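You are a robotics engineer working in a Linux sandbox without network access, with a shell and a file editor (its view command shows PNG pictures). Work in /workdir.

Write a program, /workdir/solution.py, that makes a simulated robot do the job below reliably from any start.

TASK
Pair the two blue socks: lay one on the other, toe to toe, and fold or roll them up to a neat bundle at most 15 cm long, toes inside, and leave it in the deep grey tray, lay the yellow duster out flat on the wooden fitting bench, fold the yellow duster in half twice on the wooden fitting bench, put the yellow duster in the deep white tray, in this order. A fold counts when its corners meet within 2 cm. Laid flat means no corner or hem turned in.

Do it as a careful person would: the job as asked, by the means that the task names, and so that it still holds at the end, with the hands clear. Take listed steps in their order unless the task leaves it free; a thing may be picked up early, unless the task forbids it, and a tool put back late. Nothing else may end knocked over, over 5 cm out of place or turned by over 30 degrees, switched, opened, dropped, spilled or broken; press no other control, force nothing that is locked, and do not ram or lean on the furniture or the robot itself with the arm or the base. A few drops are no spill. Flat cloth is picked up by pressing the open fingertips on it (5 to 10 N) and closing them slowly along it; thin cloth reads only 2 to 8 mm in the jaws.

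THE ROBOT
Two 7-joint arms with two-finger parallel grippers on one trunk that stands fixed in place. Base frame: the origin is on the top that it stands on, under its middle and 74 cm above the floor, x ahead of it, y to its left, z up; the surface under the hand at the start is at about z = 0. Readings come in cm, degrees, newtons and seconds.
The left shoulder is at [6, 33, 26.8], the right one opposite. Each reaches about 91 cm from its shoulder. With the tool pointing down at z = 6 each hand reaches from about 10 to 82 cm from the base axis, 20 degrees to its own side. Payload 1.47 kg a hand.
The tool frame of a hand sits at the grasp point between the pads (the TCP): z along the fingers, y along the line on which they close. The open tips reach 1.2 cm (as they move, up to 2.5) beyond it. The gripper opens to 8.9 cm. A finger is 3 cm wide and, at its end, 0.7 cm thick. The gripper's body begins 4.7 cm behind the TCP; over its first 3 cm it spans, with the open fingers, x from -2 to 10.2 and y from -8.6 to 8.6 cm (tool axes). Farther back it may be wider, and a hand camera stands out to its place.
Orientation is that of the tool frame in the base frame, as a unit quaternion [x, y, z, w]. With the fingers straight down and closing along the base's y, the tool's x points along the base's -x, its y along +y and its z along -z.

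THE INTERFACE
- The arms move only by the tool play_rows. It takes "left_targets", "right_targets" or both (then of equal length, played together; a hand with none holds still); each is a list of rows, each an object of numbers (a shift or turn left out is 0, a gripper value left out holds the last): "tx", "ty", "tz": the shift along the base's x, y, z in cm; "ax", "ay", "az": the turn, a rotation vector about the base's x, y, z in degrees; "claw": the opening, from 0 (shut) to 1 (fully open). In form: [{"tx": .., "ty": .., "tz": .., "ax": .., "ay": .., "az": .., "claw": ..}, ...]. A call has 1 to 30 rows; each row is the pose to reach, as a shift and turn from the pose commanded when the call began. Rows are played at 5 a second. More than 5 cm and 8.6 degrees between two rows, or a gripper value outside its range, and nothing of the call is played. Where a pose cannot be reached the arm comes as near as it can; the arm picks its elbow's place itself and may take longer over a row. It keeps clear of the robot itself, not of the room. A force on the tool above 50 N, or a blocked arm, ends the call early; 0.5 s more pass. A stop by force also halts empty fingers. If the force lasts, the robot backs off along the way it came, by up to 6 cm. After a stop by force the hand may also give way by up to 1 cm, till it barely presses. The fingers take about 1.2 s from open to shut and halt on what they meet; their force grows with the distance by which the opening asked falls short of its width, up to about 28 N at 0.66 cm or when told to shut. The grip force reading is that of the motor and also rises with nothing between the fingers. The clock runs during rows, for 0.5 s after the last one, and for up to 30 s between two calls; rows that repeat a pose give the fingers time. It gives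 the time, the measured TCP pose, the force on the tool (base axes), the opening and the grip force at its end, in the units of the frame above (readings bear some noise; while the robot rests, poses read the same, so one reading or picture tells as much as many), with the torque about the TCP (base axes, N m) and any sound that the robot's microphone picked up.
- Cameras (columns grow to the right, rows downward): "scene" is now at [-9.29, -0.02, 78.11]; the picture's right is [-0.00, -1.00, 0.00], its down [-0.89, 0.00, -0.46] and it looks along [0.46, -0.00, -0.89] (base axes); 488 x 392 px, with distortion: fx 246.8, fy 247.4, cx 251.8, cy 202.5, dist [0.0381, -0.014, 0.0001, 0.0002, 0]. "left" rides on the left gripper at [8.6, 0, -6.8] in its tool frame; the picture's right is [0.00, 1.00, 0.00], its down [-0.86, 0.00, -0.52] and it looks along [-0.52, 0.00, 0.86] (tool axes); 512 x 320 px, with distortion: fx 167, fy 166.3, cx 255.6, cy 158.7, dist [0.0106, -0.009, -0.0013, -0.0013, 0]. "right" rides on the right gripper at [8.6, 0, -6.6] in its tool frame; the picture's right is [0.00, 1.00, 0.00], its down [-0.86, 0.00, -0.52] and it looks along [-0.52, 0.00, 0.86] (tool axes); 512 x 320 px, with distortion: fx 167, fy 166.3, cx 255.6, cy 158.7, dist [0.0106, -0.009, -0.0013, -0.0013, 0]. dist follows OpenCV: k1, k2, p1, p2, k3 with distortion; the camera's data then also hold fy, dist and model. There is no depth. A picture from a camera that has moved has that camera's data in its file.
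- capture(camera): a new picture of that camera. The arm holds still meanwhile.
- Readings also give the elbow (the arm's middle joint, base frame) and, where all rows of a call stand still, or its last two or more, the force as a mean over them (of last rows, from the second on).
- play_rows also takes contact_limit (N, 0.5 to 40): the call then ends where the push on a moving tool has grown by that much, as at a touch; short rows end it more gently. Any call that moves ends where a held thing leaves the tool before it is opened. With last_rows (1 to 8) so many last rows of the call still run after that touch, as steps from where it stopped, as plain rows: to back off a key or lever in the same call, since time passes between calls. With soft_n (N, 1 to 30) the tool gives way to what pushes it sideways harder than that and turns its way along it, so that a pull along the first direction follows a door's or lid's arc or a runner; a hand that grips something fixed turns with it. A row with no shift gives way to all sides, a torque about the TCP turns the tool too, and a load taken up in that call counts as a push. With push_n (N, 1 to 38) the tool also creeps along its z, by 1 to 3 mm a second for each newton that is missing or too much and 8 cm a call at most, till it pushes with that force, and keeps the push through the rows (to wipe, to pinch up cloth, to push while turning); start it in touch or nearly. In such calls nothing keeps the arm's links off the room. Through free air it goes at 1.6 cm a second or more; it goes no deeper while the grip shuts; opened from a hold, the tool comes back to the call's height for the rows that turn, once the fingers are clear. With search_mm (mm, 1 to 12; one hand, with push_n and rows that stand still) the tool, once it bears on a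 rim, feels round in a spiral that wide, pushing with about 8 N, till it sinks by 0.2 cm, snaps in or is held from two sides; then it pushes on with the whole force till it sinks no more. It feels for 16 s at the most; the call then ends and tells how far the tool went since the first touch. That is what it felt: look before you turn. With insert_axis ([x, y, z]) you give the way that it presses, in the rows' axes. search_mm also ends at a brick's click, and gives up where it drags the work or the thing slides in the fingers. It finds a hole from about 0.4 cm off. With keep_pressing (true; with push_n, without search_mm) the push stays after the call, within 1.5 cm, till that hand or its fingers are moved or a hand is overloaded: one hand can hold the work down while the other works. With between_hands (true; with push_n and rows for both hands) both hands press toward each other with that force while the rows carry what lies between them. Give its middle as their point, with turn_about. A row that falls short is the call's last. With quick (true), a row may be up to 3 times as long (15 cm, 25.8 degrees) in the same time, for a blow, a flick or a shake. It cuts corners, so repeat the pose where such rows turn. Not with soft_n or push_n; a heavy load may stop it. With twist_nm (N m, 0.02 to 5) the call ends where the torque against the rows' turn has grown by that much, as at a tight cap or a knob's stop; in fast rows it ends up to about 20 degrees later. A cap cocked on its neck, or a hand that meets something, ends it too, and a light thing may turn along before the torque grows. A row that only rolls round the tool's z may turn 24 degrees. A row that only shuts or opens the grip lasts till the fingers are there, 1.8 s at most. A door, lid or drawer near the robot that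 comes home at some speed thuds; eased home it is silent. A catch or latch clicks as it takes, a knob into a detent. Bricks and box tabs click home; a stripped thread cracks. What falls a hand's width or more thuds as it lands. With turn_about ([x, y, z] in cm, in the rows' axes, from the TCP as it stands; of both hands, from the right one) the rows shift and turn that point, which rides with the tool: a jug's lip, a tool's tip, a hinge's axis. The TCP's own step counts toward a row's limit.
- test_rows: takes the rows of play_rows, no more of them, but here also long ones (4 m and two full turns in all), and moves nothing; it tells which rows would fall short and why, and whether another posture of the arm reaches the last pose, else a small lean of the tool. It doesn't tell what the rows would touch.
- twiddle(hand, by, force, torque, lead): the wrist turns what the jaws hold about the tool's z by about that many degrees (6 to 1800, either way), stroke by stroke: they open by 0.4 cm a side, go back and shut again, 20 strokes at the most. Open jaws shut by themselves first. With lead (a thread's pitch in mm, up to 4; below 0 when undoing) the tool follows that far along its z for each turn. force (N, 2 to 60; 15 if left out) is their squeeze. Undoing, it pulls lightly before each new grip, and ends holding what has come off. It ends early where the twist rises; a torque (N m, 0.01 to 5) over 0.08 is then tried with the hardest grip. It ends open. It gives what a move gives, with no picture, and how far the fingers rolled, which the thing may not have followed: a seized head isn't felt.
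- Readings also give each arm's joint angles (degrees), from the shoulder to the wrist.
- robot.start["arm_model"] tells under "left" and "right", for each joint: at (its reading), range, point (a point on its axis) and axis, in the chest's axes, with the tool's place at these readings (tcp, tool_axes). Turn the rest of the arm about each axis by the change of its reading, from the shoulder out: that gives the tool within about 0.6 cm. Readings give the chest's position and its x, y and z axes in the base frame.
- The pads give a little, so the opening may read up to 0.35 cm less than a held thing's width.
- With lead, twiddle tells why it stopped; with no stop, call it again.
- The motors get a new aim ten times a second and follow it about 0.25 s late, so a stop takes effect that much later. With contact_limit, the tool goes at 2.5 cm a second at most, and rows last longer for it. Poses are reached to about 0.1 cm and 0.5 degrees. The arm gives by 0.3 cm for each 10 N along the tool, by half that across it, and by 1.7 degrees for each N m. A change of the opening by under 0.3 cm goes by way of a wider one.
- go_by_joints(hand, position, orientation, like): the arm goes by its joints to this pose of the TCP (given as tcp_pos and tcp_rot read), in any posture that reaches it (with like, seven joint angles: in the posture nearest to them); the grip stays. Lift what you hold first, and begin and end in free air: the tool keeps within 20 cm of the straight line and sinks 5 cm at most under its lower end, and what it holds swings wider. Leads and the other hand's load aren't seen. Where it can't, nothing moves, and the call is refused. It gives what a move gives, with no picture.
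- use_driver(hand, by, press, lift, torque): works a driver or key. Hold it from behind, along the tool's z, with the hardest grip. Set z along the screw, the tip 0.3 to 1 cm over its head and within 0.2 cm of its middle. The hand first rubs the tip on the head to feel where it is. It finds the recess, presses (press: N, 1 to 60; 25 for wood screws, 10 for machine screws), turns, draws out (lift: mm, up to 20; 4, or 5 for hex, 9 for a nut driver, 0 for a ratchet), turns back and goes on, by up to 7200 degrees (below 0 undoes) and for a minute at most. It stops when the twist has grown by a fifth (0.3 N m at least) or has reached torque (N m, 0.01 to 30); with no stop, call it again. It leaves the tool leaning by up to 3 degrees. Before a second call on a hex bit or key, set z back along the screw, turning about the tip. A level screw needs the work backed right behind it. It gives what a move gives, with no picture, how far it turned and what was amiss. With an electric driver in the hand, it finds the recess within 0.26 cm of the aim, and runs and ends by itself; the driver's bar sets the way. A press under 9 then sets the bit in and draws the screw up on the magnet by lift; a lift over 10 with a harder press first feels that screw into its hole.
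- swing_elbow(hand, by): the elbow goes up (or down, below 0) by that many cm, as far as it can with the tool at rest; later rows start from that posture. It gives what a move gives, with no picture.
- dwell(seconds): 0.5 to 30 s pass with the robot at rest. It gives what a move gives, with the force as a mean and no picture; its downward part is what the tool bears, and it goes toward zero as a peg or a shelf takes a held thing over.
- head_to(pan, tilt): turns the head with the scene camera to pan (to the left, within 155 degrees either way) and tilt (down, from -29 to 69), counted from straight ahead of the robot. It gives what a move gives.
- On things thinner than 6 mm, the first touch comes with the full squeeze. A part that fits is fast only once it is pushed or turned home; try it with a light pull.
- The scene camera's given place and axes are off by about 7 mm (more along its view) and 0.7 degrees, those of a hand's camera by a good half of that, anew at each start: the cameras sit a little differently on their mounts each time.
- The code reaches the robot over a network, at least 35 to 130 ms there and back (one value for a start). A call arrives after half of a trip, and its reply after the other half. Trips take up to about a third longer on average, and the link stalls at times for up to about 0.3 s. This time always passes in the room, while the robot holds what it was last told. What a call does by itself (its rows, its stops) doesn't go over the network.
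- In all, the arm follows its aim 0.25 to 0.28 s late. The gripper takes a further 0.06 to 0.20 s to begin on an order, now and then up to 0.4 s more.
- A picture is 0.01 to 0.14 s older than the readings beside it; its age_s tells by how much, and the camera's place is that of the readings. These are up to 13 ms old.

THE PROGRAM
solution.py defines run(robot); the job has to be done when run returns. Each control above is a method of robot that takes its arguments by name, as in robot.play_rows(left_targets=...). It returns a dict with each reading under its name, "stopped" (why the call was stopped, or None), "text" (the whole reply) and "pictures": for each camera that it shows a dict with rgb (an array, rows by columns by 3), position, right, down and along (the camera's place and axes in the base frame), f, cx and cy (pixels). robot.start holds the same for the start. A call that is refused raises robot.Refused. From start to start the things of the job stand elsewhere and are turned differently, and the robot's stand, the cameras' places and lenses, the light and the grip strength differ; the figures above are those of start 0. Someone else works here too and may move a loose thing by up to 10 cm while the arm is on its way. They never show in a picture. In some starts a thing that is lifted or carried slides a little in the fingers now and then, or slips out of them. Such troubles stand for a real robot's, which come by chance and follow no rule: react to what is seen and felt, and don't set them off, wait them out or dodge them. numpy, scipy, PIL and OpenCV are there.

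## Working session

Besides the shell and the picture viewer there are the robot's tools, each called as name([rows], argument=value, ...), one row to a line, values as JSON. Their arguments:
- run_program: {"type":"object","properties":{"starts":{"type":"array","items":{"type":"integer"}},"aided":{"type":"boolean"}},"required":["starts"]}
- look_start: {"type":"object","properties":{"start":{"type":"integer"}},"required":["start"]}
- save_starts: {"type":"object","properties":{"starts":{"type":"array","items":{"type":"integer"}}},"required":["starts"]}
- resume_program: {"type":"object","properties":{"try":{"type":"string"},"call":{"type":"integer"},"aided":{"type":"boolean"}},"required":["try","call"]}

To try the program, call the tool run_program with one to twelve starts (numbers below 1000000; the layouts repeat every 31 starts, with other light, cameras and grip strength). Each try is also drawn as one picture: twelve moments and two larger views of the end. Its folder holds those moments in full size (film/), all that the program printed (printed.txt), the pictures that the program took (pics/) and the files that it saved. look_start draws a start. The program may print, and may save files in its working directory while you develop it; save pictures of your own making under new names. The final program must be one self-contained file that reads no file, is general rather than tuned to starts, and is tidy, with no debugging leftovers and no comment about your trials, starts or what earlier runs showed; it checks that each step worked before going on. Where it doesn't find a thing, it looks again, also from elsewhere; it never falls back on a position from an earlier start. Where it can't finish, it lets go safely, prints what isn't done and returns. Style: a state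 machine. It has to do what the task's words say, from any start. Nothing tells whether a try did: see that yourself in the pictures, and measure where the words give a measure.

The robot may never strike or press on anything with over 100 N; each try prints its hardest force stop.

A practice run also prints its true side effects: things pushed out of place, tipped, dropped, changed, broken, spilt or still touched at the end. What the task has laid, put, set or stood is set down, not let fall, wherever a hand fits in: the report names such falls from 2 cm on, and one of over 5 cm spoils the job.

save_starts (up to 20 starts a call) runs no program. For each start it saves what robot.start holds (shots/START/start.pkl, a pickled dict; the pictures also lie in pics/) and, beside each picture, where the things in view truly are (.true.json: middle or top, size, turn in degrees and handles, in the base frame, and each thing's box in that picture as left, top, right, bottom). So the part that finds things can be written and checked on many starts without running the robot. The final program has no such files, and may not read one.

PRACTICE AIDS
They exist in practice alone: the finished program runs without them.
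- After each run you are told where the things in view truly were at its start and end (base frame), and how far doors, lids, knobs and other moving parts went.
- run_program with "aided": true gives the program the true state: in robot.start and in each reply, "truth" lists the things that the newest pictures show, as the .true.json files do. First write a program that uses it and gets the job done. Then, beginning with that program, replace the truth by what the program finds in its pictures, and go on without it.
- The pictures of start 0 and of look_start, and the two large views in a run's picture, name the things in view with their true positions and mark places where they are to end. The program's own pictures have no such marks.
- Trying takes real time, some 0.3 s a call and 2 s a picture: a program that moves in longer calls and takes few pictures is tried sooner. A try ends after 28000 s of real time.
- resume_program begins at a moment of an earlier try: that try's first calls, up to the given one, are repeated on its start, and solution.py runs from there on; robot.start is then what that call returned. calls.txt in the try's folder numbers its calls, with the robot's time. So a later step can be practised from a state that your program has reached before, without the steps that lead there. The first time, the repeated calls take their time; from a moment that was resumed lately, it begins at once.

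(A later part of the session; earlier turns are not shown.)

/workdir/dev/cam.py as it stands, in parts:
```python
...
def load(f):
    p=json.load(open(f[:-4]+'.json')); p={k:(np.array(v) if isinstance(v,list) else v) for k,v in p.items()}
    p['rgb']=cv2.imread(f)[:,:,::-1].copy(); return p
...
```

```bash
cd /workdir; cat src/d_plans.py
```

```text
# --------------------------------------------------------------------------------------------
# Plans for the duster
# --------------------------------------------------------------------------------------------

SIDE = 30.0                 # room to allow for the laid-out duster
RUN_UP = 5.0                # how far its hem is dragged when it is laid
HANG = 30.0                 # height at which it is held up
CORNER_JAWS = 4.0           # opening for a pinch at a corner
OVERHANG = 0.5              # how far outside a hem the outer finger starts
SIDE_IN = 1.2               # how far from the hem beside it a corner is pinched
LAND = 3.8                  # how far short of its place a folded-over hem is let go
LAYERS_JAWS, LAYERS_OVERHANG, LAYERS_LAND = 6.5, -1.0, 5.0   # the same for two layers


def corner_grip(corner, toward, turn_side):
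    """The pinch at a corner that closes across the hem which leads most nearly toward a heading."""
    hem = max((turned(corner.inward, a) for a in (-45, 45)), key=lambda leg: leg @ toward)
    close = np.sqrt(2) * corner.inward - hem
    return Pose(corner.xy + close * (CORNER_JAWS / 2 - OVERHANG) + hem * SIDE_IN, 0.0, heading(hem * turn_side))


def path_score(room, hand, grip, path):
    """How well one arm can pinch and then follow a path: zero at best."""
    lean, margin = room.leaning(hand, Pose.stacked(path), alone=True)
    return 3 * min(room.margin(hand, grip, alone=True) - 1.0, 0.0) + 3 * min(margin.min(), 0.0) - norm(lean).max() / 30


def upright_margin(room, hand, xy, axis):
    """The margin for pinching at points with the camera one way or the other along an axis."""
    return np.max([room.margin(hand, unwound(hand, Pose(xy, 0.0, heading(axis * side)))) for side in (-1, 1)], axis=0)


def carry_margin(room, hand, xy, z, axis):
    """The same for carrying, where the hand may lean at a small cost."""
    leans = [room.leaning(hand, unwound(hand, Pose(xy, z, heading(axis * side)))) for side in (-1, 1)]
    return np.max([np.minimum(margin, 1.0) - norm(lean) / 60 for lean, margin in leans], axis=0)


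def pair_score(room, stages):
    """How well both arms can take the poses of a two-handed move. The first poses are pinches."""
    scores = []
    for number, poses in enumerate(stages):
        if number == 0:
            scores += [3 * np.minimum(room.margin(hand, pose), 1.0) - 3 for hand, pose in poses.items()]
        else:
            leans = {hand: room.leaning(hand, pose) for hand, pose in poses.items()}
            scores += [3 * np.minimum(margin, 0.0) - norm(lean) / 30 for lean, margin in leans.values()]
            poses = {hand: replace(pose, lean=leans[hand][0]) for hand, pose in poses.items()}
        scores.append(np.minimum(Arm("left", poses["left"]).gap(Arm("right", poses["right"])) - 3.0, 0.0))
    return np.min(np.broadcast_arrays(*scores), axis=0)


class Sites:
    """Places where both hands can lay the duster out and fold it, with a score for each."""

    def __init__(self, room, keep=500):
        x, y, angle = (v.ravel() for v in np.meshgrid(np.arange(10.0, 75.0, 2.0), np.arange(-45.0, 60.0, 2.0), np.arange(0.0, 360.0, 7.5)))
        centre, ahead = np.stack([x, y], -1), unit(angle)
        across = left_of(ahead) * np.sign(ahead[:, :1])
        use = (across[:, 1] > 0.45) & (room.free(centre) > SIDE / 2)
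        centre, ahead, across = centre[use], ahead[use], across[use]
        rim = [(a, b) for a in np.linspace(-SIDE / 2 - RUN_UP / 2, SIDE / 2, 7) for b in np.linspace(-SIDE / 2, SIDE / 2, 7)]
        clear = np.min([room.free(centre + ahead * a + across * b) for a, b in rim], axis=0)
        use = clear > 1.0
        centre, ahead, across, clear = centre[use], ahead[use], across[use], clear[use]

        def both(margin, along, *z):
            return np.min([margin(room, hand, centre + ahead * along + across * SIGN[hand] * (SIDE / 2 - SIDE_IN), *z, across)
                           for hand in HANDS], axis=0)

        pinch = [both(upright_margin, end * (SIDE / 2 - 1.5)) for end in (1, -1)]
        reach = [both(carry_margin, end * (SIDE / 2 - 2.0), 1.0) for end in (1, -1)]
        lay = np.minimum(both(carry_margin, -SIDE / 2 - RUN_UP, HANG), reach[0])
        fold = np.maximum(np.minimum(pinch[0], reach[1]), np.minimum(pinch[1], reach[0]))
        score = (3 * lay + 3 * np.minimum(fold, 1.0) + np.clip(pinch, -3.0, 2.5).sum(axis=0) / 2
                 + 0.7 * np.minimum(clear, 6.0) + 2 * across[:, 1])
        best = np.concatenate([np.nonzero(way)[0][np.argsort(-score[way])[:keep // 2]] for way in (ahead[:, 0] > 0, ahead[:, 0] <= 0)])
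        self.centre, self.ahead, self.across = centre[best], ahead[best], across[best]
        self.score = score[best] - score.max(initial=-np.inf)


@dataclass
class Spread:
    """How to take the duster by two corners and lay it out."""
    score: float
    grips: dict
    turns: dict
    centre: np.ndarray
    ahead: np.ndarray
    across: np.ndarray

    def held(self, along, z, gap):
        return {hand: Pose(self.centre + self.ahead * along + self.across * SIGN[hand] * gap / 2, z, self.turns[hand]) for hand in HANDS}


def plan_spread(room, sites, corners):
    """The best way to lay the duster out by the corner for each hand."""
    hem = direction(corners["left"].xy - corners["right"].xy)
    swing = wrap(heading(sites.across) - heading(hem))
    body = np.sign(cross(hem, corners["left"].inward + corners["right"].inward))
    flipped = body * cross(sites.across, sites.ahead) > 0
    plans = []
    for sides in ((-1, -1), (1, -1), (1, 1), (-1, 1)):
        grips = {hand: unwound(hand, corner_grip(corners[hand], -SIGN[hand] * hem, side)) for hand, side in zip(HANDS, sides)}
        if pair_score(room, [grips]) < -4:
            continue
        turns = {hand: wrap(heading(sites.across), grips[hand].turn + swing, 180.0) for hand in HANDS}
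        ways = Spread(0.0, grips, turns, sites.centre, sites.ahead, sites.across)
        hang = ways.held(-SIDE / 2 - RUN_UP, HANG, norm(grips["left"].xy - grips["right"].xy) - 1.0)
        halfway = {hand: replace(grips[hand].toward(hang[hand], 0.4), z=HANG - 5) for hand in HANDS}
        score = (2 * pair_score(room, [grips, halfway, hang, ways.held(SIDE / 2 - 1.5, 1.0, SIDE - 2 * SIDE_IN)]) + sites.score
                 - 4.0 * flipped - np.abs(swing) / 90 - norm(hang["left"].xy - grips["left"].xy) / 60)
        i = score.argmax()
        plans.append(Spread(score[i], grips, {hand: turns[hand][i] for hand in HANDS}, sites.centre[i], sites.ahead[i], sites.across[i]))
    return max(plans, key=lambda plan: plan.score, default=None)


def best_spread(room, sites, shape):
    """The best way to lay the duster out by two corners that seem to share a hem; None if there is none."""
    plans = []
    for left, right in permutations([corner for corner in shape.corners() if corner.quality() > 0.2], 2):
        hem = left.xy - right.xy
        skew = max(abs(wrap(heading(left.inward) - heading(-hem))), abs(wrap(heading(right.inward) - heading(hem))))
        same_side = cross(hem, left.inward) * cross(hem, right.inward) > 0
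        if 19 < norm(hem) < 33 and direction(hem)[1] > 0.1 and same_side and skew < 100:
            plan = plan_spread(room, sites, {"left": left, "right": right})
            if plan and plan.score > -14:
                plans.append((plan.score + 10 * left.quality() * right.quality(), plan))
    return max(plans, key=lambda entry: entry[0])[1] if plans else None


def fold_path(grip, goal, end_height):
    """The arc along which a pinched hem is carried over to a goal."""
    way = goal - grip.xy
    return [replace(grip, xy=grip.xy + way * share, z=max(rise * norm(way), end_height + lift))
            for share, rise, lift in ((0.03, 0.0, 1.5), (0.25, 0.28, 0.0), (0.5, 0.38, 0.0), (0.75, 0.28, 0.0), (0.95, 0.0, 2.0), (1.0, 0.0, 0.0))]


def plan_first_fold(room, corners):
    """The best hem to carry over with both hands: its score, the pinches and where they go."""
    plans = []
    for i in range(4):
        for order in (1, -1):
            source = dict(zip(HANDS, (corners[i], corners[(i + 1) % 4])[::order]))
            target = dict(zip(HANDS, (corners[i - 1], corners[(i + 2) % 4])[::order]))
            hem = direction(source["left"].xy - source["right"].xy)
            over = direction(sum(target[hand].xy - source[hand].xy for hand in HANDS))
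            goals = {hand: target[hand].xy - over * LAND - SIGN[hand] * hem * SIDE_IN for hand in HANDS}
            for sides in ((-1, -1), (1, -1), (1, 1), (-1, 1)) if hem[1] > 0.2 else ():
                grips = {hand: unwound(hand, corner_grip(source[hand], -SIGN[hand] * hem, side)) for hand, side in zip(HANDS, sides)}
                paths = {hand: fold_path(grips[hand], goals[hand], 1.0) for hand in HANDS}
                score = pair_score(room, [grips] + [{hand: paths[hand][k] for hand in HANDS} for k in (2, -1)])
                plans.append((score + 0.3 * hem[1], grips, goals))
    return max(plans, key=lambda plan: plan[0])


def plan_second_fold(room, box):
    """The best end of the halved duster to carry over: its score, the hand, the pinch and its goal."""
    plans = []
    for hand in HANDS:
        for over in unit(box.angle + np.array([0.0, 180.0])):
            xy = box.centre - over * (box.size[0] / 2 - LAYERS_JAWS / 2 + LAYERS_OVERHANG)
            goal = box.centre + over * (box.size[0] / 2 - LAYERS_LAND)
            for side in (-90, 90):
                grip = unwound(hand, Pose(xy, 0.0, heading(over) + side))
                score = path_score(room, hand, grip, fold_path(grip, goal, 2.0))
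                plans.append((score + 0.1 * (hand == "left"), hand, grip, goal))
    return max(plans, key=lambda plan: plan[0])


def plan_drag(room, corner):
    """The best way to pull the duster along by a corner, so that it opens and comes to lie where
    both hands reach it: its score, the hand, the pinch and the pose at which the pull ends."""
    ends = Grid((40.0, 10.0), 48.0, 4.0).points.reshape(-1, 2)
    ends = ends[(room.free(ends) > 5.0) & (norm(ends - corner.xy) > 20.0)]
    length, way = norm(ends - corner.xy), direction(ends - corner.xy)
    tails = ends - 24.0 * way
    leftward = way[:, 1:] > 0
    reach = np.minimum(upright_margin(room, "left", np.where(leftward, ends, tails), way),
                       upright_margin(room, "right", np.where(leftward, tails, ends), way))
    lying = np.min([room.free(ends - way * back) - width for back, width in ((0, 6), (8, 10), (16, 14), (24, 14))], axis=0)
    passing = np.min([room.off_obstacles(ends - way * length[:, None] * share) for share in np.linspace(0, 0.8, 9)], axis=0)
    score = (np.minimum(reach, 4.0) + 0.6 * np.minimum(lying, 0.0) + 0.3 * np.minimum(passing - 12.0, 0.0)
             - 1.5 * (way @ corner.inward) + 2 * np.abs(way[:, 1]) - np.abs(length - 38.0) / 12)
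    plans = []
    for hand in HANDS:
        for leg, side in ((45, 1), (45, -1), (-45, 1), (-45, -1)):
            grip = unwound(hand, corner_grip(corner, turned(corner.inward, leg), side))
            end = Pose(ends, 1.0, grip.turn + wrap(heading(-way) - heading(corner.inward)))
            total = score + 5 * (min(room.margin(hand, grip, alone=True), 0.5) + np.minimum(room.leaning(hand, end, alone=True)[1], 0.0))
            plans.append((total.max() - abs(Arm(hand, grip).roll) / 300, hand, grip, end.at(total.argmax())))
    return max(plans, key=lambda plan: plan[0])


# --------------------------------------------------------------------------------------------
# Plans for the socks and the trays
# --------------------------------------------------------------------------------------------

TOE_GRIP = (3.9, 2.7)       # back from the toe and toward the sole: the sock hangs straight from there
TOE_JAWS, TOES_JAWS, HEELS_JAWS = 3.0, 4.5, 5.5
LAY_BIAS = 3.0              # angle by which a sock is laid away from its heel's side
TOES_SHORT, HEELS_SHORT = 11.0, 4.0     # how far short of the cuffs the folded-over ends are let go


def hanging_path(grip, rise, place, lay):
    """Peels a sock off the bench along one heading, and lays it down along another with its held end at a place."""
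    up = [(1, 4, 5), (9, 12, 15), (22, 25, 30), (32, 37, 45)]
    down = [(35, 37, 45), (35, 35.5, 45), (20, 21.5, 35), (7, 8.5, 25), (0, 1.2, 20)]
    return [Pose(start.xy + unit(way) * along, z, start.turn, unit(way) * lean)
            for start, way, steps in ((grip, rise, up), (place, lay, down)) for along, z, lean in steps]


def plan_stack(room, socks):
    """The best way to lay one sock on the other: its score, the hand, the upper sock and the pinch."""
    plans = []
    for hand, side, (upper, lower) in product(HANDS, (-90, 90), (socks, socks[::-1])):
        grip = unwound(hand, Pose(upper.on_foot(*TOE_GRIP), 0.0, heading(upper.chord) + side))
        score = path_score(room, hand, grip, stack_path(grip, upper, lower)) + min(room.free(lower.shape.outline).min(), 6.0) / 2
        plans.append((score - abs(Arm(hand, grip).roll) / 300, hand, upper, lower, grip))
    return max(plans, key=lambda plan: plan[0])


def stack_path(grip, upper, lower):
    place = Pose(lower.on_foot(*TOE_GRIP), 0.0, grip.turn + wrap(heading(lower.chord) - heading(upper.chord)))
    return hanging_path(grip, heading(upper.chord), place, heading(lower.chord) - lower.heel_side * LAY_BIAS)


def plan_flap(room, xy, closing, goal, height):
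    """The best hand and pinch to carry the cloth at a point over to a goal."""
    grips = [(hand, unwound(hand, Pose(xy, 0.0, heading(closing) + side))) for hand in HANDS for side in (-90, 90)]
    return max(grips, key=lambda g: path_score(room, *g, fold_path(g[1], goal, height)) - abs(Arm(*g).roll) / 300)


def plan_place(room, hand, tray, slack):
    """The best pose for setting something down square in a tray, and its score."""
    steps = np.linspace(-slack, slack, 5)
    dx, dy, turn, tilt = (v.ravel() for v in np.meshgrid(steps, steps, tray.angle + np.arange(4) * 90.0, np.arange(-25.0, 26.0, 5.0)))
    poses = unwound(hand, Pose(tray.centre + turned(np.c_[dx, dy], tray.angle), 1.0, turn, unit(turn) * tilt[:, None]))
    margin = np.minimum(room.margin(hand, poses, alone=True), room.margin(hand, poses.shifted(up=CLEAR), alone=True))
    score = 3 * np.minimum(margin - 0.5, 0.0) - np.abs(tilt) / 10 - np.hypot(dx, dy) / 3 - np.abs(Arm(hand, poses).roll) / 300
    return score.max(), poses.at(score.argmax())


def plan_stow(room, centre, closing, tray, slack):
    """The best hand and pinch to take something by its middle to a tray."""
    plans = []
    for hand, side in product(HANDS, (-90, 90)):
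        grip = unwound(hand, Pose(centre, 0.0, heading(closing) + side))
        score = path_score(room, hand, grip, [grip.shifted(up=CLEAR)]) + plan_place(room, hand, tray, slack)[0]
        plans.append((score - abs(Arm(hand, grip).roll) / 300, hand, grip))
    return max(plans, key=lambda plan: plan[0])[1:]
```

```bash
cd /workdir; cat src/e_job.py; cat dev/tail.py dev/drive.py dev/e13.py dev/build.sh
```

```text
# --------------------------------------------------------------------------------------------
# The job
# --------------------------------------------------------------------------------------------

PANS = (-70.0, 70.0, 0.0)
COLOUR = {"socks": is_blue, "duster": is_yellow}
FOLD_HEIGHT, LAYERS_HEIGHT = 1.8, 2.6
SQUEEZE = {"socks": 1.0, "duster": 0.6}


class Job:
    """The state machine. Each state looks, acts and returns the next state."""

    def __init__(self, robot):
        self.arms = Arms(robot)
        self.room = None
        self.places = {}        # the box round each cloth where it was seen last
        self.sites = None
        self.leg = None         # direction from the socks' heels to their cuffs
        self.flat = None        # the laid-out duster's corners
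        self.stage = {"socks": 0, "duster": 0}

    # Finding things ---------------------------------------------------------------------------

    def patches(self, view, name, around, half=45.0):
        return [shape for shape in cloth_in(view, COLOUR[name], around, half=half) if self.room.bench.distance(shape.centre) < 3.0]

    def find(self, name):
        """The patches of a cloth, all of it in view of a hand's camera."""
        place = self.places[name]
        for _ in range(4):
            shapes = self.patches(self.arms.look(replace(place, size=place.size + 5.0)), name, place.centre)
            if not shapes:
                place = self.search(name)
                continue
            outline = np.vstack([shape.outline for shape in shapes])
            place = self.places[name] = Box.around(outline)
            if all(shape.whole for shape in shapes):
                return shapes
            cut = np.vstack([shape.outline[shape.unseen] for shape in shapes])
            place = Box.around(np.vstack([outline, cut + 8.0 * direction(cut - place.centre)]))
        raise Setback(f"no clear view of the {name}")

    def search(self, name, views=()):
        """Roughly where a cloth is: from the head's pictures, else from a hand that goes over the bench."""
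        bench = self.room.bench
        if not views:
            self.arms.travel({})
            views = [self.arms.scene(pan) for pan in PANS]
        tiles = (self.arms.look(Box(bench.centre + unit(bench.angle) * along, bench.angle, np.array([30.0, 50.0])))
                 for along in (45.0, -45.0, 15.0, -15.0))
        for group in chain([views], ([tile] for tile in tiles)):
            outlines = [shape.outline for view in group for shape in self.patches(view, name, bench.centre, 80.0)]
            if outlines:
                return Box.around(np.vstack(outlines))
        raise Setback(f"the {name} cannot be found")

    def find_trays(self, views=()):
        """Looks at the places where the bench has not been seen bare until both trays are found."""
        self.room.trays, found = {}, []
        grid = Grid(self.room.bench.centre, 80.0, 1.0)
        unseen = self.room.free(grid.points) > 0
        reachable = np.max([self.room.margin(hand, Pose(grid.points, 1.0, heading(grid.points - SHOULDER[hand][:2]),
                                                        direction(grid.points - SHOULDER[hand][:2]) * lean))
                            for hand in HANDS for lean in (-25.0, 0.0, 25.0)], axis=0) > 0
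        for _ in range(10):
            for view in views:
                surfaces = Surfaces(view, grid, 0.0)
                unseen &= ~ndimage.binary_opening(surfaces.wood | surfaces.cloth)
            spot = grid.points.reshape(-1, 2)[(ndimage.distance_transform_edt(unseen) * np.where(reachable, 1.0, 0.3)).argmax()]
            views = [self.arms.look(Box(spot, 0.0, np.full(2, TRAY_SIDE)))]
            unseen &= norm(grid.points - spot) > 3.0
            for whiteness, tray in trays_in(views[0], self.room.bench, spot):
                if norm(tray.centre - spot) < 16.0 and all(norm(tray.centre - known.centre) > 12.0 for _, known in found):
                    found.append((whiteness, tray))
                    unseen &= tray.distance(grid.points) > 1.0
            if len(found) >= 2:
                found.sort(key=lambda entry: entry[0])
                self.room.trays = {"grey": found[0][1], "white": found[-1][1]}
                return
        raise Setback("the trays cannot be found")

    def tray_again(self, view, name):
        """Finds a tray anew in a picture; tells how far it is from where it was, or None if it is not there."""
        old = self.room.trays[name]
        trays = [tray for whiteness, tray in trays_in(view, self.room.bench, old.centre)
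                 if norm(tray.centre - old.centre) < 14.0 and whiteness * (1 if name == "white" else -1) > -1.0]
        if not trays:
            return None
        self.room.trays[name] = min(trays, key=lambda tray: norm(tray.centre - old.centre))
        return norm(self.room.trays[name].centre - old.centre)

    # Handling ---------------------------------------------------------------------------------

    def take(self, name, shape, grips, opening, top=1.0, press=0.45):
        """Pinches a cloth after a close look from over each grip; returns the grips as corrected by it."""
        self.arms.travel(grips, opening)
        shifts = {hand: shift_since(shape, self.arms.picture(hand), COLOUR[name], grip.xy) for hand, grip in grips.items()}
        if any(shift is None for shift in shifts.values()):
            raise Setback(f"the {name} moved")
        grips = {hand: grip.shifted(shifts[hand]) for hand, grip in grips.items()}
        self.arms.pinch(grips, top, press)
        return grips

    def fold_over(self, name, shape, hand, grip, goal, opening, height, top, press=0.45):
        grip = self.take(name, shape, {hand: grip}, opening, top, press)[hand]
        self.arms.glide({hand: fold_path(grip, goal, height)}, 2.5)
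        self.arms.check_hold([hand])
        self.arms.let_go([hand], 4.0)

    def stow(self, name, closing, tray_name, slack):
        """Gathers a folded cloth across its middle, sets it down in a tray and smooths it out again."""
        shape = self.shapes[0]
        hand, grip = plan_stow(self.room, shape.box.centre, closing, self.room.trays[tray_name], slack)
        self.take(name, shape, {hand: grip}, OPEN, 4.0, SQUEEZE[name])
        self.arms.glide({hand: [self.arms.pose(hand).shifted(up=4.0)]}, 1.5)
        for _ in range(3):
            place = plan_place(self.room, hand, self.room.trays[tray_name], slack)[1]
            self.arms.travel({hand: replace(place, z=15.0)})
            self.arms.check_hold([hand])
            moved = self.tray_again(self.arms.picture(hand), tray_name)
            if moved is None or moved < 2.0:
                break
        self.arms.glide({hand: [replace(place, z=7.0)]}, 2.5)
        self.arms.feel({hand: replace(place, z=TRAY_FLOOR)}, 0.5, 3.0)
        self.arms.let_go([hand], OPEN - 1.0)
        self.places[name] = self.room.trays[tray_name]

    def put_down(self):
        """Lowers whatever the hands hold onto the bench and lets go."""
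        holding = [hand for hand in HANDS if self.arms.opening[hand] < 1.0]
        if holding:
            self.arms.feel({hand: replace(self.arms.pose(hand), z=1.5) for hand in holding}, 0.5, 4.0)
            self.arms.let_go(holding, 4.5)

    # States -----------------------------------------------------------------------------------

    def survey(self):
        views = [self.arms.scene(pan) for pan in PANS]
        bench = bench_in(views)
        if bench is None:
            raise Setback("the bench cannot be found")
        self.room = self.arms.room = Room(bench)
        for view in views:
            view.balance(bench)
        for hand in HANDS:
            self.arms.straighten(hand)
        self.places = {name: self.search(name, views) for name in COLOUR}
        self.find_trays(views)
        return self.inspect_socks

    def inspect_socks(self):
        self.shapes = self.find("socks")
        return [self.stack_socks, self.fold_toes, self.fold_heels, self.stow_socks, self.inspect_duster][self.stage["socks"]]

    def stack_socks(self):
        _, hand, upper, lower, grip = plan_stack(self.room, [Sock(shape) for shape in self.shapes[:2]])
        grip = self.take("socks", upper.shape, {hand: grip}, TOE_JAWS)[hand]
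        path = stack_path(grip, upper, lower)
        self.arms.glide({hand: path[:4]}, 3.5)
        self.arms.glide({hand: path[4:5]}, 2.0)
        self.arms.glide({hand: path[5:]}, 2.5)
        self.arms.let_go([hand], TOE_JAWS)
        self.places["socks"], self.leg = lower.shape.box, lower.leg
        self.stage["socks"] = 1
        return self.inspect_socks

    def fold_toes(self):
        pair = Sock(self.shapes[0], self.leg)
        self.leg = pair.leg
        goal = pair.cuff - pair.leg * TOES_SHORT
        hand, grip = plan_flap(self.room, pair.on_foot(2.7, 0.0), pair.chord, goal, 2.0)
        self.fold_over("socks", pair.shape, hand, grip, goal, TOES_JAWS, 2.0, 1.8, 0.25)
        self.places["socks"] = Box((pair.bend + pair.cuff) / 2, heading(pair.leg), np.array([24.0, 12.0]))
        self.stage["socks"] = 2
        return self.inspect_socks

    def fold_heels(self):
        shape = self.shapes[0]
        leg = self.leg = unit(wrap(shape.box.angle, heading(self.leg), 180.0))
        along, across = turned(shape.points - shape.centre, -heading(leg)).T
        heels, cuffs = (shape.centre + leg * end(along[np.abs(across) < 1.0]) for end in (np.min, np.max))
        goal = cuffs - leg * HEELS_SHORT
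        hand, grip = plan_flap(self.room, heels + leg * 2.8, leg, goal, 3.2)
        self.fold_over("socks", shape, hand, grip, goal, HEELS_JAWS, 3.2, 3.0, 0.25)
        self.stage["socks"] = 3
        return self.inspect_socks

    def stow_socks(self):
        self.stow("socks", left_of(self.leg), "grey", 2.0)
        self.stage["socks"] = 4
        return self.inspect_socks

    def inspect_duster(self):
        self.shapes = self.find("duster")
        shape = self.shapes[0]
        if self.stage["duster"] == 0:
            self.flat = square_corners(shape)
            if self.flat and shape.area > 780 and shape.box.size[1] > 0.9 * shape.box.size[0]:
                return self.fold_in_half
            self.sites = self.sites or Sites(self.room)
            self.plan = best_spread(self.room, self.sites, shape)
            return self.spread_duster if self.plan else self.drag_duster
        return [None, self.fold_in_quarter, self.stow_duster, None][self.stage["duster"]]

    def drag_duster(self):
        shape = self.shapes[0]
        plans = [(plan_drag(self.room, corner), corner) for corner in shape.corners() if corner.quality() > 0.02]
        (_, hand, grip, end), _ = max(plans, key=lambda plan: plan[0][0] + 8 * plan[1].quality())
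        grip = self.take("duster", shape, {hand: grip}, CORNER_JAWS, 1.5)[hand]
        length, way = norm(end.xy - grip.xy), direction(end.xy - grip.xy)
        self.places["duster"] = Box(end.xy - 14.0 * way, heading(way), np.array([34.0, 26.0]))
        pull = [replace(end, xy=grip.xy + way * along, z=6.0) for along in (10.0, length - 5.0)]
        self.arms.glide({hand: [grip.shifted(up=3.0), *pull, end]}, 3.5)
        self.arms.let_go([hand], CORNER_JAWS + 0.5)
        return self.inspect_duster

    def spread_duster(self):
        def glide(stages, step):
            self.arms.glide({hand: [stage[hand] for stage in stages] for hand in HANDS}, step)

        plan = self.plan
        grips = self.take("duster", self.shapes[0], plan.grips, CORNER_JAWS)
        hem = grips["left"].xy - grips["right"].xy
        gap, start, end = norm(hem) - 1.0, -SIDE / 2 - RUN_UP, SIDE / 2 - 1.5
        hang = plan.held(start, HANG, gap)

        def between(share, z):
            middle = sum(grips[hand].toward(hang[hand], share).xy for hand in HANDS) / 2
            across = unit(heading(hem) + share * wrap(heading(plan.across) - heading(hem)))
            return {hand: Pose(middle + across * SIGN[hand] * gap / 2, z, grips[hand].toward(hang[hand], share).turn) for hand in HANDS}

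        self.places["duster"] = Box(plan.centre, heading(plan.ahead), np.full(2, SIDE))
        glide([between(0.0, 3.0), between(0.4, HANG - 5.0), between(0.7, HANG), hang], 3.5)
        self.arms.feel({hand: self.room.within_reach(hand, pose) for hand, pose in plan.held(start, HANG, SIDE + 4.0).items()}, 0.2, 2.5)
        gap = norm(self.arms.pose("left").xy - self.arms.pose("right").xy) - 0.4
        glide([plan.held(start, HANG, gap)], 2.5)
        glide([plan.held(along, z, gap) for along, z in ((start + 3.0, HANG - 4.5), (end - 17.0, 17.0), (end - 3.0, 3.5), (end, 0.9))], 2.5)
        self.arms.let_go(HANDS, CORNER_JAWS + 0.5)
        return self.inspect_duster

    def fold_in_half(self):
        shape = self.shapes[0]
        _, grips, goals = plan_first_fold(self.room, self.flat)
        grips = self.take("duster", shape, grips, CORNER_JAWS)
        hem = direction(grips["left"].xy - grips["right"].xy)
        paths = {hand: fold_path(grips[hand], goals[hand], FOLD_HEIGHT) for hand in HANDS}
        self.arms.glide({hand: [pose.shifted(-0.3 * SIGN[hand] * hem) for pose in path[:-1]] + path[-1:] for hand, path in paths.items()}, 2.5)
        self.arms.let_go(HANDS, CORNER_JAWS + 0.5)
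        over = direction(goals["left"] - grips["left"].xy)
        self.places["duster"] = Box(shape.centre + 7.0 * over, heading(hem), np.array([SIDE, SIDE / 2]))
        self.stage["duster"] = 1
        return self.inspect_duster

    def fold_in_quarter(self):
        shape = self.shapes[0]
        _, hand, grip, goal = plan_second_fold(self.room, shape.box)
        self.fold_over("duster", shape, hand, grip, goal, LAYERS_JAWS, LAYERS_HEIGHT, 1.5, 0.5)
        self.over = direction(goal - grip.xy)
        self.places["duster"] = Box(shape.centre + 7.0 * self.over, shape.box.angle, np.full(2, SIDE / 2))
        self.stage["duster"] = 2
        return self.inspect_duster

    def stow_duster(self):
        self.stow("duster", self.over, "white", 1.0)
        self.stage["duster"] = 3
        return self.inspect_duster


# ---- development aids ----
import os, time
np.set_printoptions(precision=2, suppress=True, linewidth=200)
START = int(os.getcwd().split('start')[-1].split('_')[0])
def log(*a):
    with open('log.txt','a') as f: print(*a,file=f)
class Spy:
    def __init__(s, robot):
        s.r=robot; s.start=robot.start; s.Refused=robot.Refused; s.n=0; s.truth=robot.start.get('truth'); s.t=0
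    def __getattr__(s,name):
        def call(**k):
            t=time.time(); r=getattr(s.r,name)(**k); s.n+=1; s.t=r.get('time_s',s.t)
            hs=[h for h in HANDS if h+'_targets' in k or k.get('hand')==h]
            n=max([len(k.get(h+'_targets',[])) for h in HANDS])
            log(f"[{s.n}] {name} {n or ''} r{time.time()-t:.0f} t{r.get('time_s','')} {(r.get('stopped') or '')[:90]} {' '.join(r.get('pictures',{}))}", *[f"{h[0]} {r.get(h+'_tcp_pos')} F{r.get(h+'_ft_force')} w{r.get(h+'_gripper_width')} g{r.get(h+'_gripper_force')} E{np.round(r.get(h+'_elbow',0)).astype(int).tolist()} J{np.round(r.get(h+'_joint angles',0)).astype(int).tolist()}".replace(', ',',') for h in hs])
            if name=='go_by_joints': log('     like',np.round(k['like']).astype(int).tolist())
            if name=='capture' and isinstance(r.get('truth'),list):
                s.truth=r['truth']
                for t in r['truth']:
                    if 'own_corners' in t and t['name'][:4] in WATCH: log('     T',t['name'][:4],t['own_corners'],'top',t['top_z'],'open',t['lies_open'])
            return r
        return call
WATCH=['blue','yell']
_pic=Arms.picture
def _picture(self,camera):
    v=_pic(self,camera); v.tag=f'{self.robot.n:03d}'
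    import pickle; os.makedirs('views',exist_ok=True)
    pickle.dump(dict(v.__dict__,rgb=np.clip(v.rgb+0.5,0,255).astype(np.uint8),blocked=np.packbits(v.blocked)),open(f'views/{v.tag}_{camera}_{NOTE[0]}.pkl','wb')); return v
Arms.picture=_picture
NOTE=['']
def note(t): NOTE[0]=t; log('==',t)
def run(robot):
    import traceback
    r=Spy(robot); log('start',START,time.ctime())
    try: main(r)
    except Exception as e: log(traceback.format_exc()); print('EXC',repr(e)[:100])
    log('end',time.ctime())
def V(*a): return np.array(a,float)

def true_room(T):
    b=[t for t in T if 'bench' in t['name']][0]; R=Room(Box(V(*b['top'][:2]),b['yaw'],V(134,78)))
    for t in T:
        if 'tray' in t['name']: R.trays[t['name'].split()[1]]=Box(V(*t.get('centre',t.get('top'))[:2]),t['yaw'],V(21,20))
    return R
def drive(r,J,state,limit=26,until=None):
    fails=0
    for _ in range(limit):
        if state is None or state.__name__==until or fails>3: return state
        name=state.__name__; note(name if not name.startswith('inspect') else f'{name}{J.stage[name[8:]]}')
        try: state=state()
        except Setback as e:
            log('SETBACK',e); fails+=1; J.put_down(); state=J.survey if name=='survey' else J.inspect_duster if J.stage['socks']==4 and name!='inspect_socks' else J.inspect_socks
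        if name.startswith('inspect'): log('SEEN',[(round(s.area),s.box.size.round(1).tolist(),s.box.centre.round(0).tolist()) for s in getattr(J,'shapes',[])])
        if name=='survey' and J.room:
            R=true_room(r.start['truth']) if 'truth' in r.start else None; log('ROOM',R and (J.room.wall_offsets-R.wall_offsets,[(k,round(norm(t.centre-R.trays[k].centre),1)) for k,t in J.room.trays.items() if k in R.trays]))
def quick(r,state):
    """skip the survey: room and places from the truth"""
    J=Job(r); T=r.start.get('truth') or []
    if not any('bench' in t['name'] for t in T): T=r.capture(camera='scene')['truth']
    J.room=J.arms.room=true_room(T)
    for n,k in(('socks','blue'),('duster','yell')):
        pts=[c[:2] for t in T if t['name'].startswith(k) for c in t['own_corners']]
        if pts: J.places[n]=Box.around(np.array(pts))
    return J
def pop():
    import fcntl
    with open('/workdir/dev/queue.txt','r+') as f:
        fcntl.flock(f,fcntl.LOCK_EX); L=f.read().strip().split('\n'); f.seek(0); f.truncate(); f.write('\n'.join(L[1:])+'\n')
    log('VAR',L[0]); return eval('dict('+L[0]+')')
def resumed(r,layout_start):
    import json
    J=Job(r); T=[t for c in('scene','left','right') for t in json.load(open(f'/workdir/shots/{layout_start}/pics/000_{c}.true.json'))['things']]
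    J.room=J.arms.room=true_room(T)
    for h in HANDS: J.arms.opening[h]=OPEN if J.arms.width(h)>8.8 else J.arms.width(h)
    for c in HANDS:
        T=r.capture(camera=c)['truth']
        for n,k in(('socks','blue'),('duster','yell')):
            pts=[c[:2] for t in T if t['name'].startswith(k) for c in t['own_corners']+t['corners']]
            if pts: J.places[n]=Box.around(np.array(pts))
    return J
def see(J,name,tag):
    note(f'inspect_{name}{tag}'); J.shapes=J.find(name); log('SEEN',[(round(s.area),s.box.size.round(1).tolist(),s.box.centre.round(0).tolist()) for s in J.shapes]); return J.shapes[0]
def main(r):
    J=Job(r); drive(r,J,J.survey)
#!/bin/bash
cd /workdir; cat src/[a-y]_*.py "$@" > solution.py; python -m py_compile solution.py && wc -l solution.py
```

```bash
cd /workdir; cat dev/rep.py dev/v_socks.py dev/lg.sh dev/lc.sh dev/fake.py dev/e14.py dev/t1.py; ls runs runs/*023*; nproc; free -g
```

```text
import sys,glob,json,re,numpy as np,os
# rep.py RUN [starts]: one block per start with the true measures at each inspection
run=sys.argv[1]; only=os.environ.get('ONLY','')
dirs=sorted(glob.glob(f'/workdir/runs/{run}_start*'),key=lambda d:int(d.split('start')[1]))
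N=lambda v:np.linalg.norm(v,axis=-1)
for d in dirs:
    s=int(d.split('start')[1])
    if sys.argv[2:] and str(s) not in sys.argv[2:]: continue
    out=[]; blue=[]; yell=None; state=''; t=0
    for line in open(d+'/log.txt'):
        if line.startswith('=='): state=line[3:].strip()
        elif line.startswith('['):
            m=re.search(r' t([\d.]+)',line); t=m[1] if m else t
            if 'capture' in line: blue=[]
        elif line.startswith('     T'):
            c=np.array(json.loads(line[12:line.index(' top')])); top,op=float(line.split()[-3]),float(line.split()[-1])
            if 'T blue' in line: blue.append((c,top))
            else: yell=(c,top,op)
        elif line.startswith('SEEN'):
            seen=eval(line[5:]); sz='+'.join(f'{a}:{b[0]}x{b[1]}' for a,b,c in seen)
            if 'socks' in state and len(blue)==2 and state[-1]!='0' and only!='d':
                a,b=blue[0][0][:,:2],blue[1][0][:,:2]; cuff=(a[2]+a[3]+b[2]+b[3])/4
                x=f'S{state[-1]} {sz} toe{N(a[0]-b[0]):.1f} heel{N(a[1]-b[1]):.1f} cuff{N(a[2:].mean(0)-b[2:].mean(0)):.1f}'
                if state[-1]>'1': x+=f' in{N(a[0]-cuff):.1f},{N(b[0]-cuff):.1f}'
                out.append(x)
            elif 'duster' in state and yell and only!='s':
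                c=yell[0][:,:2]; D=N(c[:,None]-c); k=state[-1]
                if k=='0': out.append(f'D0 {yell[2]}'+(f' {sz}' if yell[2]>.9 else ''))
                elif k=='1': out.append(f'D1 {sz} m'+','.join(f'{x:.1f}' for x in np.sort(D[np.triu_indices(4,1)])[:2]))
                else: out.append(f'D{k} {sz} m{D.max():.1f} top{yell[1]}')
        elif line.startswith('SETBACK'): out.append(f'!{state}: {line[8:70].strip()}')
        elif line.startswith('ROOM') and os.environ.get('ROOM'): out.append(line.strip().replace('np.float64',''))
        elif re.match(r'\w*Error',line): out.append(line.strip()[:90])
    print(s,f'(L{s%31},{t}s)',' | '.join(out))
exec(open('/workdir/dev/t1.py').read())
import os,re
# v_socks.py cols pattern starts...: overview pictures of the socks with true marks
def truth_after(f,key='blue'):
    d=os.path.dirname(os.path.dirname(f)); n=int(os.path.basename(f)[:3]); out=[]; on=False
    for line in open(d+'/log.txt'):
        if line.startswith('['): on=line.startswith(f'[{n}] ')
        elif on and line.startswith('     T '+key): out.append(np.array(json.loads(line[12:line.index(' top')])))
    return out
if __name__=='__main__':
  cols=int(sys.argv[1]); ims=[]; half=float(os.environ.get('H',14)); key=os.environ.get('K','blue')
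  for s in sys.argv[3:]:
    for f in sum([views(s,p,os.environ.get('R','*')) for p in sys.argv[2].split(',')],[]):
        v=pv(f); b=os.path.basename(f)[:-4].split('_')
        if b[1]=='scene' or v.position[2]<30: continue
        sh=cloth_in(v,is_blue if key=='blue' else is_yellow,v.position[:2])
        if not sh or norm(sh[0].centre-v.position[:2])>26: continue
        im,px=top(v,sh[0].box.centre,half,z=1.5 if key=='blue' else 0.5,cell=half/125); im=np.clip(im*(1.5 if key=='blue' else 1.0),0,255).astype(np.uint8)
        for k,c in enumerate(truth_after(f,key)):
            for j,p in enumerate(c): cv2.circle(im,px(p),3,[(255,0,0),(0,255,0),(255,255,0) if key=='blue' else (0,0,255),(255,255,0) if key=='blue' else (0,0,0)][j],1 if k else -1)
        text(im,f'{s} {"_".join(b[2:])} {b[0]} {sh[0].box.size.round(1)} {sh[0].area:.0f}',(3,im.shape[0]-5)); ims.append(im)
  tile(ims,cols)
#!/bin/bash
# lg.sh START [run]: compact log of the newest run of that start
d=$(ls -d /workdir/runs/${2:-*}_start$1 | tail -1)
sed -E 's/stopped in row//; s/; the c[a-z ]*  r/ r/; s/np.float64//g; s/array//g; s/([0-9]\.[0-9][0-9])[0-9]+/\1/g; s/play_rows/P/; s/the force on the tool changed by as much as was asked[^[]* ([lr]) \[/touch \1 [/' $d/log.txt | cut -c1-${W:-220}
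#!/bin/bash
# lc.sh START [run]: log without captures, truth, elbows and joints
W=400 /workdir/dev/lg.sh $1 $2 | grep -v "capture\|     T" | sed -E 's/ E\[[^]]*\] J\[[^]]*\]//g; s/ r[0-9]+ t[0-9.]+//; s/ +/ /g; s/Pose//g; s/, lean=\(\[0\., 0\.\]\)//g' | cut -c1-${C:-170}
exec(open('/workdir/dev/kin.py').read())
class Fake:
    """kinematic stand-in: reaches every pose, elbow up"""
    class Refused(Exception): pass
    def __init__(s,start,verbose=True):
        s.start=dict(pickle.load(open(f'/workdir/shots/{start}/start.pkl','rb'))); s.r=dict(s.start); s.verbose=verbose
    def put(s,hand,pos,quat,J=None):
        s.r[hand+'_tcp_pos']=list(pos); s.r[hand+'_tcp_rot']=list(quat)
        if J is not None: s.r[hand+'_joint angles']=list(J)
    def go_by_joints(s,hand,position,orientation,like):
        if s.verbose: print('swing',hand,np.round(position),np.round(like))
        s.put(hand,position,orientation,like); return dict(s.r,stopped=None)
    def play_rows(s,**k):
        for hand in HANDS:
            if hand+'_targets' in k:
                t=k[hand+'_targets'][-1]; R=Rotation.from_rotvec([t['ax'],t['ay'],t['az']],degrees=True)*Rotation.from_quat(s.r[hand+'_tcp_rot'])
                s.put(hand,np.array(s.r[hand+'_tcp_pos'])+[t['tx'],t['ty'],t['tz']],R.as_quat())
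        return dict(s.r,stopped=None)
def best_grip(J,xy,u):
    return max(((h,unwound(h,Pose(xy,0.,heading(u)+s))) for h in HANDS for s in(-90,90)),key=lambda g:min(J.room.margin(*g,alone=True),2)-abs(Arm(*g).roll)/300)
def lay(J,h,g,end,u,hang,zend):
    A=J.arms; at=lambda back,z:replace(g,xy=end-u*back,z=z)
    A.glide({h:[g.shifted(up=3),g.shifted(up=hang+2.5)]},2.0); A.picture(h)
    A.glide({h:[at(hang+5,hang+2.5)]},3); A.glide({h:[at(hang+3,hang+0.5),at(2,zend+2),at(0,zend)]},1.5)
def hang_fold(J,sh,w,press,d=1,zend=1.8,fwd=2.0):
    A=J.arms; u=unit(wrap(sh.box.angle,110,180))*d; h,g=best_grip(J,sh.box.centre,u)
    g=J.take('duster',sh,{h:g},w,1.5,press)[h]; log('W',A.width(h))
    lay(J,h,g,g.xy+u*4,u,(sh.box.size[0]-w)/2+0.7,zend); A.picture(h)
    A.let_go([h],4.0,{h:u*fwd} if fwd else None); J.places['duster']=Box(g.xy,heading(u),V(16,16)); return u
def transfer(J,sh,u,side,w,inside,press,press2=0.4):
    # side +1: at the crease, -1: at the hems, 0 middle
    A=J.arms; u=unit(wrap(sh.box.angle,heading(u),90)); al=(sh.outline-sh.box.centre)@u; L=np.ptp(al); e=u*(side or 1)
    xy=sh.box.centre+e*(L/2-inside-w/2)*abs(side); h,g=best_grip(J,xy,u)
    g=J.take('duster',sh,{h:g},w,3.0,press)[h]; log('W',A.width(h))
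    lay(J,h,g,g.xy,e,(L-w-inside if side else (L-w)/2)+0.7,2.0); log('W',A.width(h))
    A.feel({h:replace(g,z=0.)},0.4,3.5); z=Pose.of_tool(*A.measured(h),A.opening[h]).z; log('Z',z)
    A.set_jaws({h:replace(g,z=max(z-press2,0.1))},w); A.glide({h:[g.shifted(up=3),g.shifted(up=8)]},2.)
def main(r):
    v=pop(); J=resumed(r,START%31); sh=see(J,'duster',1)
    u=hang_fold(J,sh,*v['fold']); sh=see(J,'duster',2)
    for k,t in enumerate(v['tr']):
        transfer(J,sh,u,*t); sh=see(J,'duster',3+k)
import sys,json,glob; 
src=''.join(open(f).read() for f in sorted(glob.glob('/workdir/src/[a-y]_*.py'))); exec(src)
np.set_printoptions(precision=2,suppress=True,linewidth=160)
def loadv(f):
    p=json.load(open(f[:-4]+'.json')); p['rgb']=cv2.imread(f)[:,:,::-1].copy(); return View(p)
def top(view,centre,half=20,z=0.3,cell=0.1):
    g=Grid(centre,half,cell); c,seen=view.from_above(g,z); im=np.clip(c-4,0,255).astype(np.uint8)[::-1,::-1].copy()
    im[~seen[::-1,::-1]]//=2
    n=im.shape[0]-1
    px=lambda p:(int(round(n-(p[1]-g.origin[1])/cell)),int(round(n-(p[0]-g.origin[0])/cell)))
    return im,px
def tile(ims,cols,out='/workdir/view/a.png'):
    h=max(i.shape[0] for i in ims); w=max(i.shape[1] for i in ims)
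    ims=[np.pad(i,((0,h-i.shape[0]),(0,w-i.shape[1]),(0,0))) for i in ims]
    while len(ims)%cols: ims.append(np.zeros_like(ims[0]))
    cv2.imwrite(out,np.vstack([np.hstack(ims[i:i+cols]) for i in range(0,len(ims),cols)])[:,:,::-1])
def text(im,t,p=(3,12),c=(255,0,0)): cv2.putText(im,t,p,0,0.42,c,1,cv2.LINE_AA)
def show_duster(v,around,half=21,cell=0.1):
    sh=cloth_in(v,is_yellow,around)
    if not sh: return top(v,around,half,cell=cell)[0]
    s=sh[0]; im,px=top(v,s.box.centre,half,cell=cell)
    for c in s.corners():
        cv2.circle(im,px(c.xy),2,(255,0,0),-1); text(im,f'{c.quality():.2f} {c.angle:.0f}',(px(c.xy)[0]-30,px(c.xy)[1]-5),(0,0,160))
    text(im,f'{s.area:.0f} {s.whole}'); return im
import pickle
def pv(f):
    d=pickle.load(open(f,'rb')); v=View.__new__(View); v.__dict__.update(d); v.rgb=v.rgb.astype(np.float32); v.blocked=np.unpackbits(d['blocked'])[:v.rgb.shape[0]*v.rgb.shape[1]].reshape(v.rgb.shape[:2])>0; return v
def views(start,pat,run='*'):
    d=sorted(glob.glob(f'/workdir/runs/{run}_start{start}'))[-1]; return sorted(glob.glob(f'{d}/views/{pat}.pkl'))
runs:
004_start0
005_start0
005_start31
005_start4
005_start62
006_start13
006_start3
007_start0
007_start124
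007_start155
007_start186
007_start217
007_start248
007_start279
007_start31
007_start310
007_start341
007_start62
007_start93
008_start0
008_start124
008_start155
008_start186
008_start217
008_start31
008_start62
008_start93
009_start0
009_start124
009_start155
009_start186
009_start217
009_start31
009_start62
009_start93
010_start126
010_start157
010_start188
010_start2
010_start219
010_start250
010_start281
010_start312
010_start33
010_start343
010_start64
010_start95
011_start19
012_start2
014_start250
014_start64
015_start224
015_start7
016_start100
016_start131
016_start162
016_start193
016_start224
016_start255
016_start286
016_start317
016_start348
016_start38
016_start69
016_start7
017_start7
018_start0
018_start10
018_start13
018_start14
018_start16
018_start2
018_start25
018_start27
018_start38
018_start4
018_start8
018_start9
019_start27
020_start0
020_start13
020_start27
020_start5
021_start0
021_start13
021_start5
022_start0
022_start13
022_start14
022_start2
022_start21
022_start24
022_start5
022_start7
023_start0
023_start13
023_start14
023_start24
023_start5
023_start7
024_start0
025_start0

runs/023_start0:
calls.txt
film
film.png
log.txt
pics
printed.txt
solution.py
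views

runs/023_start13:
calls.txt
film
film.png
log.txt
pics
printed.txt
solution.py
views

runs/023_start14:
calls.txt
film
film.png
log.txt
pics
printed.txt
solution.py
views

runs/023_start24:
calls.txt
film
film.png
log.txt
pics
printed.txt
solution.py
views

runs/023_start5:
calls.txt
film
film.png
log.txt
pics
printed.txt
solution.py
views

runs/023_start7:
calls.txt
film
film.png
log.txt
pics
printed.txt
solution.py
views
2
               total        used        free      shared  buff/cache   available
Mem:               3           0           3           0           0           3
Swap:              0           0           0
```

```bash
cd /workdir; python dev/rep.py 023 0 2>&1 | head -40; ls shots/0 shots/0/pics; python - <<'E'
import json
for t in json.load(open('/workdir/shots/0/pics/000_scene.true.json'))['things']: print(t)
E
```

```text
0 (L0,258.0s) S1 337:37.1x15.4 toe2.0 heel3.1 cuff1.4 | S2 215:23.4x11.9 toe4.7 heel2.5 cuff1.2 in5.3,7.6 | S3 131:12.2x12.1 toe3.1 heel2.4 cuff1.2 in5.1,4.6 | S4 119:13.2x12.0 toe3.9 heel2.3 cuff2.7 in3.5,0.5 | D0 0.3 | D0 0.6 | D0 1.0 815:29.8x27.8 | D1 434:28.9x15.6 m0.7,1.3 | D2 179:16.4x11.9 m6.1 top5.5 | D3 189:16.0x14.0 m7.8 top6.0
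shots/0:
pics
start.pkl

shots/0/pics:
000_left.json
000_left.png
000_left.true.json
000_right.json
000_right.png
000_right.true.json
000_scene.json
000_scene.png
000_scene.true.json
{'name': 'blue sock', 'centre': [40.0, 58.6, 0.3], 'corners': [[22.2, 63.4, 0.6], [23.3, 57.7, 0.5], [59.4, 60.1, 0.3], [55.7, 66.7, 0.6]], 'top_z': 1.0, 'own_corners': [[21.9, 63.0, 0.6], [39.4, 50.2, 0.2], [59.4, 60.1, 0.3], [55.7, 66.7, 0.6]], 'lies_open': 1.0, 'neck': [37.2, 59.8, 0.2], 'box': [86, 140, 120, 208]}
{'name': 'blue sock', 'centre': [40.0, 46.9, 0.3], 'corners': [[22.3, 51.7, 0.6], [23.3, 46.0, 0.5], [59.4, 48.4, 0.3], [55.7, 55.0, 0.6]], 'top_z': 1.0, 'own_corners': [[21.9, 51.3, 0.6], [39.4, 38.5, 0.2], [59.4, 48.4, 0.3], [55.7, 55.0, 0.6]], 'lies_open': 1.0, 'neck': [37.2, 48.1, 0.2], 'box': [113, 140, 151, 203]}
{'name': 'yellow duster', 'centre': [56.2, 32.4, 1.9], 'corners': [[48.5, 34.9, 0.7], [49.6, 22.8, 1.3], [64.7, 26.0, 1.9], [60.3, 42.5, 1.5]], 'top_z': 5.6, 'own_corners': [[65.4, 38.7, 1.5], [64.7, 28.0, 0.3], [45.4, 26.5, 0.5], [60.3, 42.5, 1.5]], 'lies_open': 0.3, 'box': [148, 124, 196, 169]}
{'name': 'wooden fitting bench', 'top': [34.5, -0.5, 0.0], 'size': [134.0, 78.0], 'yaw': -90.0}
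{'name': 'deep white tray', 'top': [25.5, 9.8, 0.4], 'size': [20.2, 19.2], 'yaw': -34.0}
{'name': 'deep white tray', 'centre': [25.5, 9.8, 2.3], 'size': [21.0, 20.0, 4.6], 'yaw': -34.0, 'tilt': 0, 'foot_top_z': [0.0, 4.6], 'box': [181, 176, 266, 257]}
{'name': 'deep grey tray', 'centre': [7.2, 54.9, 2.3], 'size': [20.0, 19.0, 4.6], 'yaw': -92.0, 'tilt': 0, 'foot_top_z': [0.0, 4.6], 'box': [19, 276, 108, 305]}
```

```bash
cd /workdir; R=023 H=14 python dev/v_socks.py 4 '*inspect_socks2,*inspect_socks3,*inspect_socks4' 0 13 14 24; python -c "
import cv2; print(cv2.imread('/workdir/view/a.png').shape)"
```

```text
(753, 1004, 3)
```

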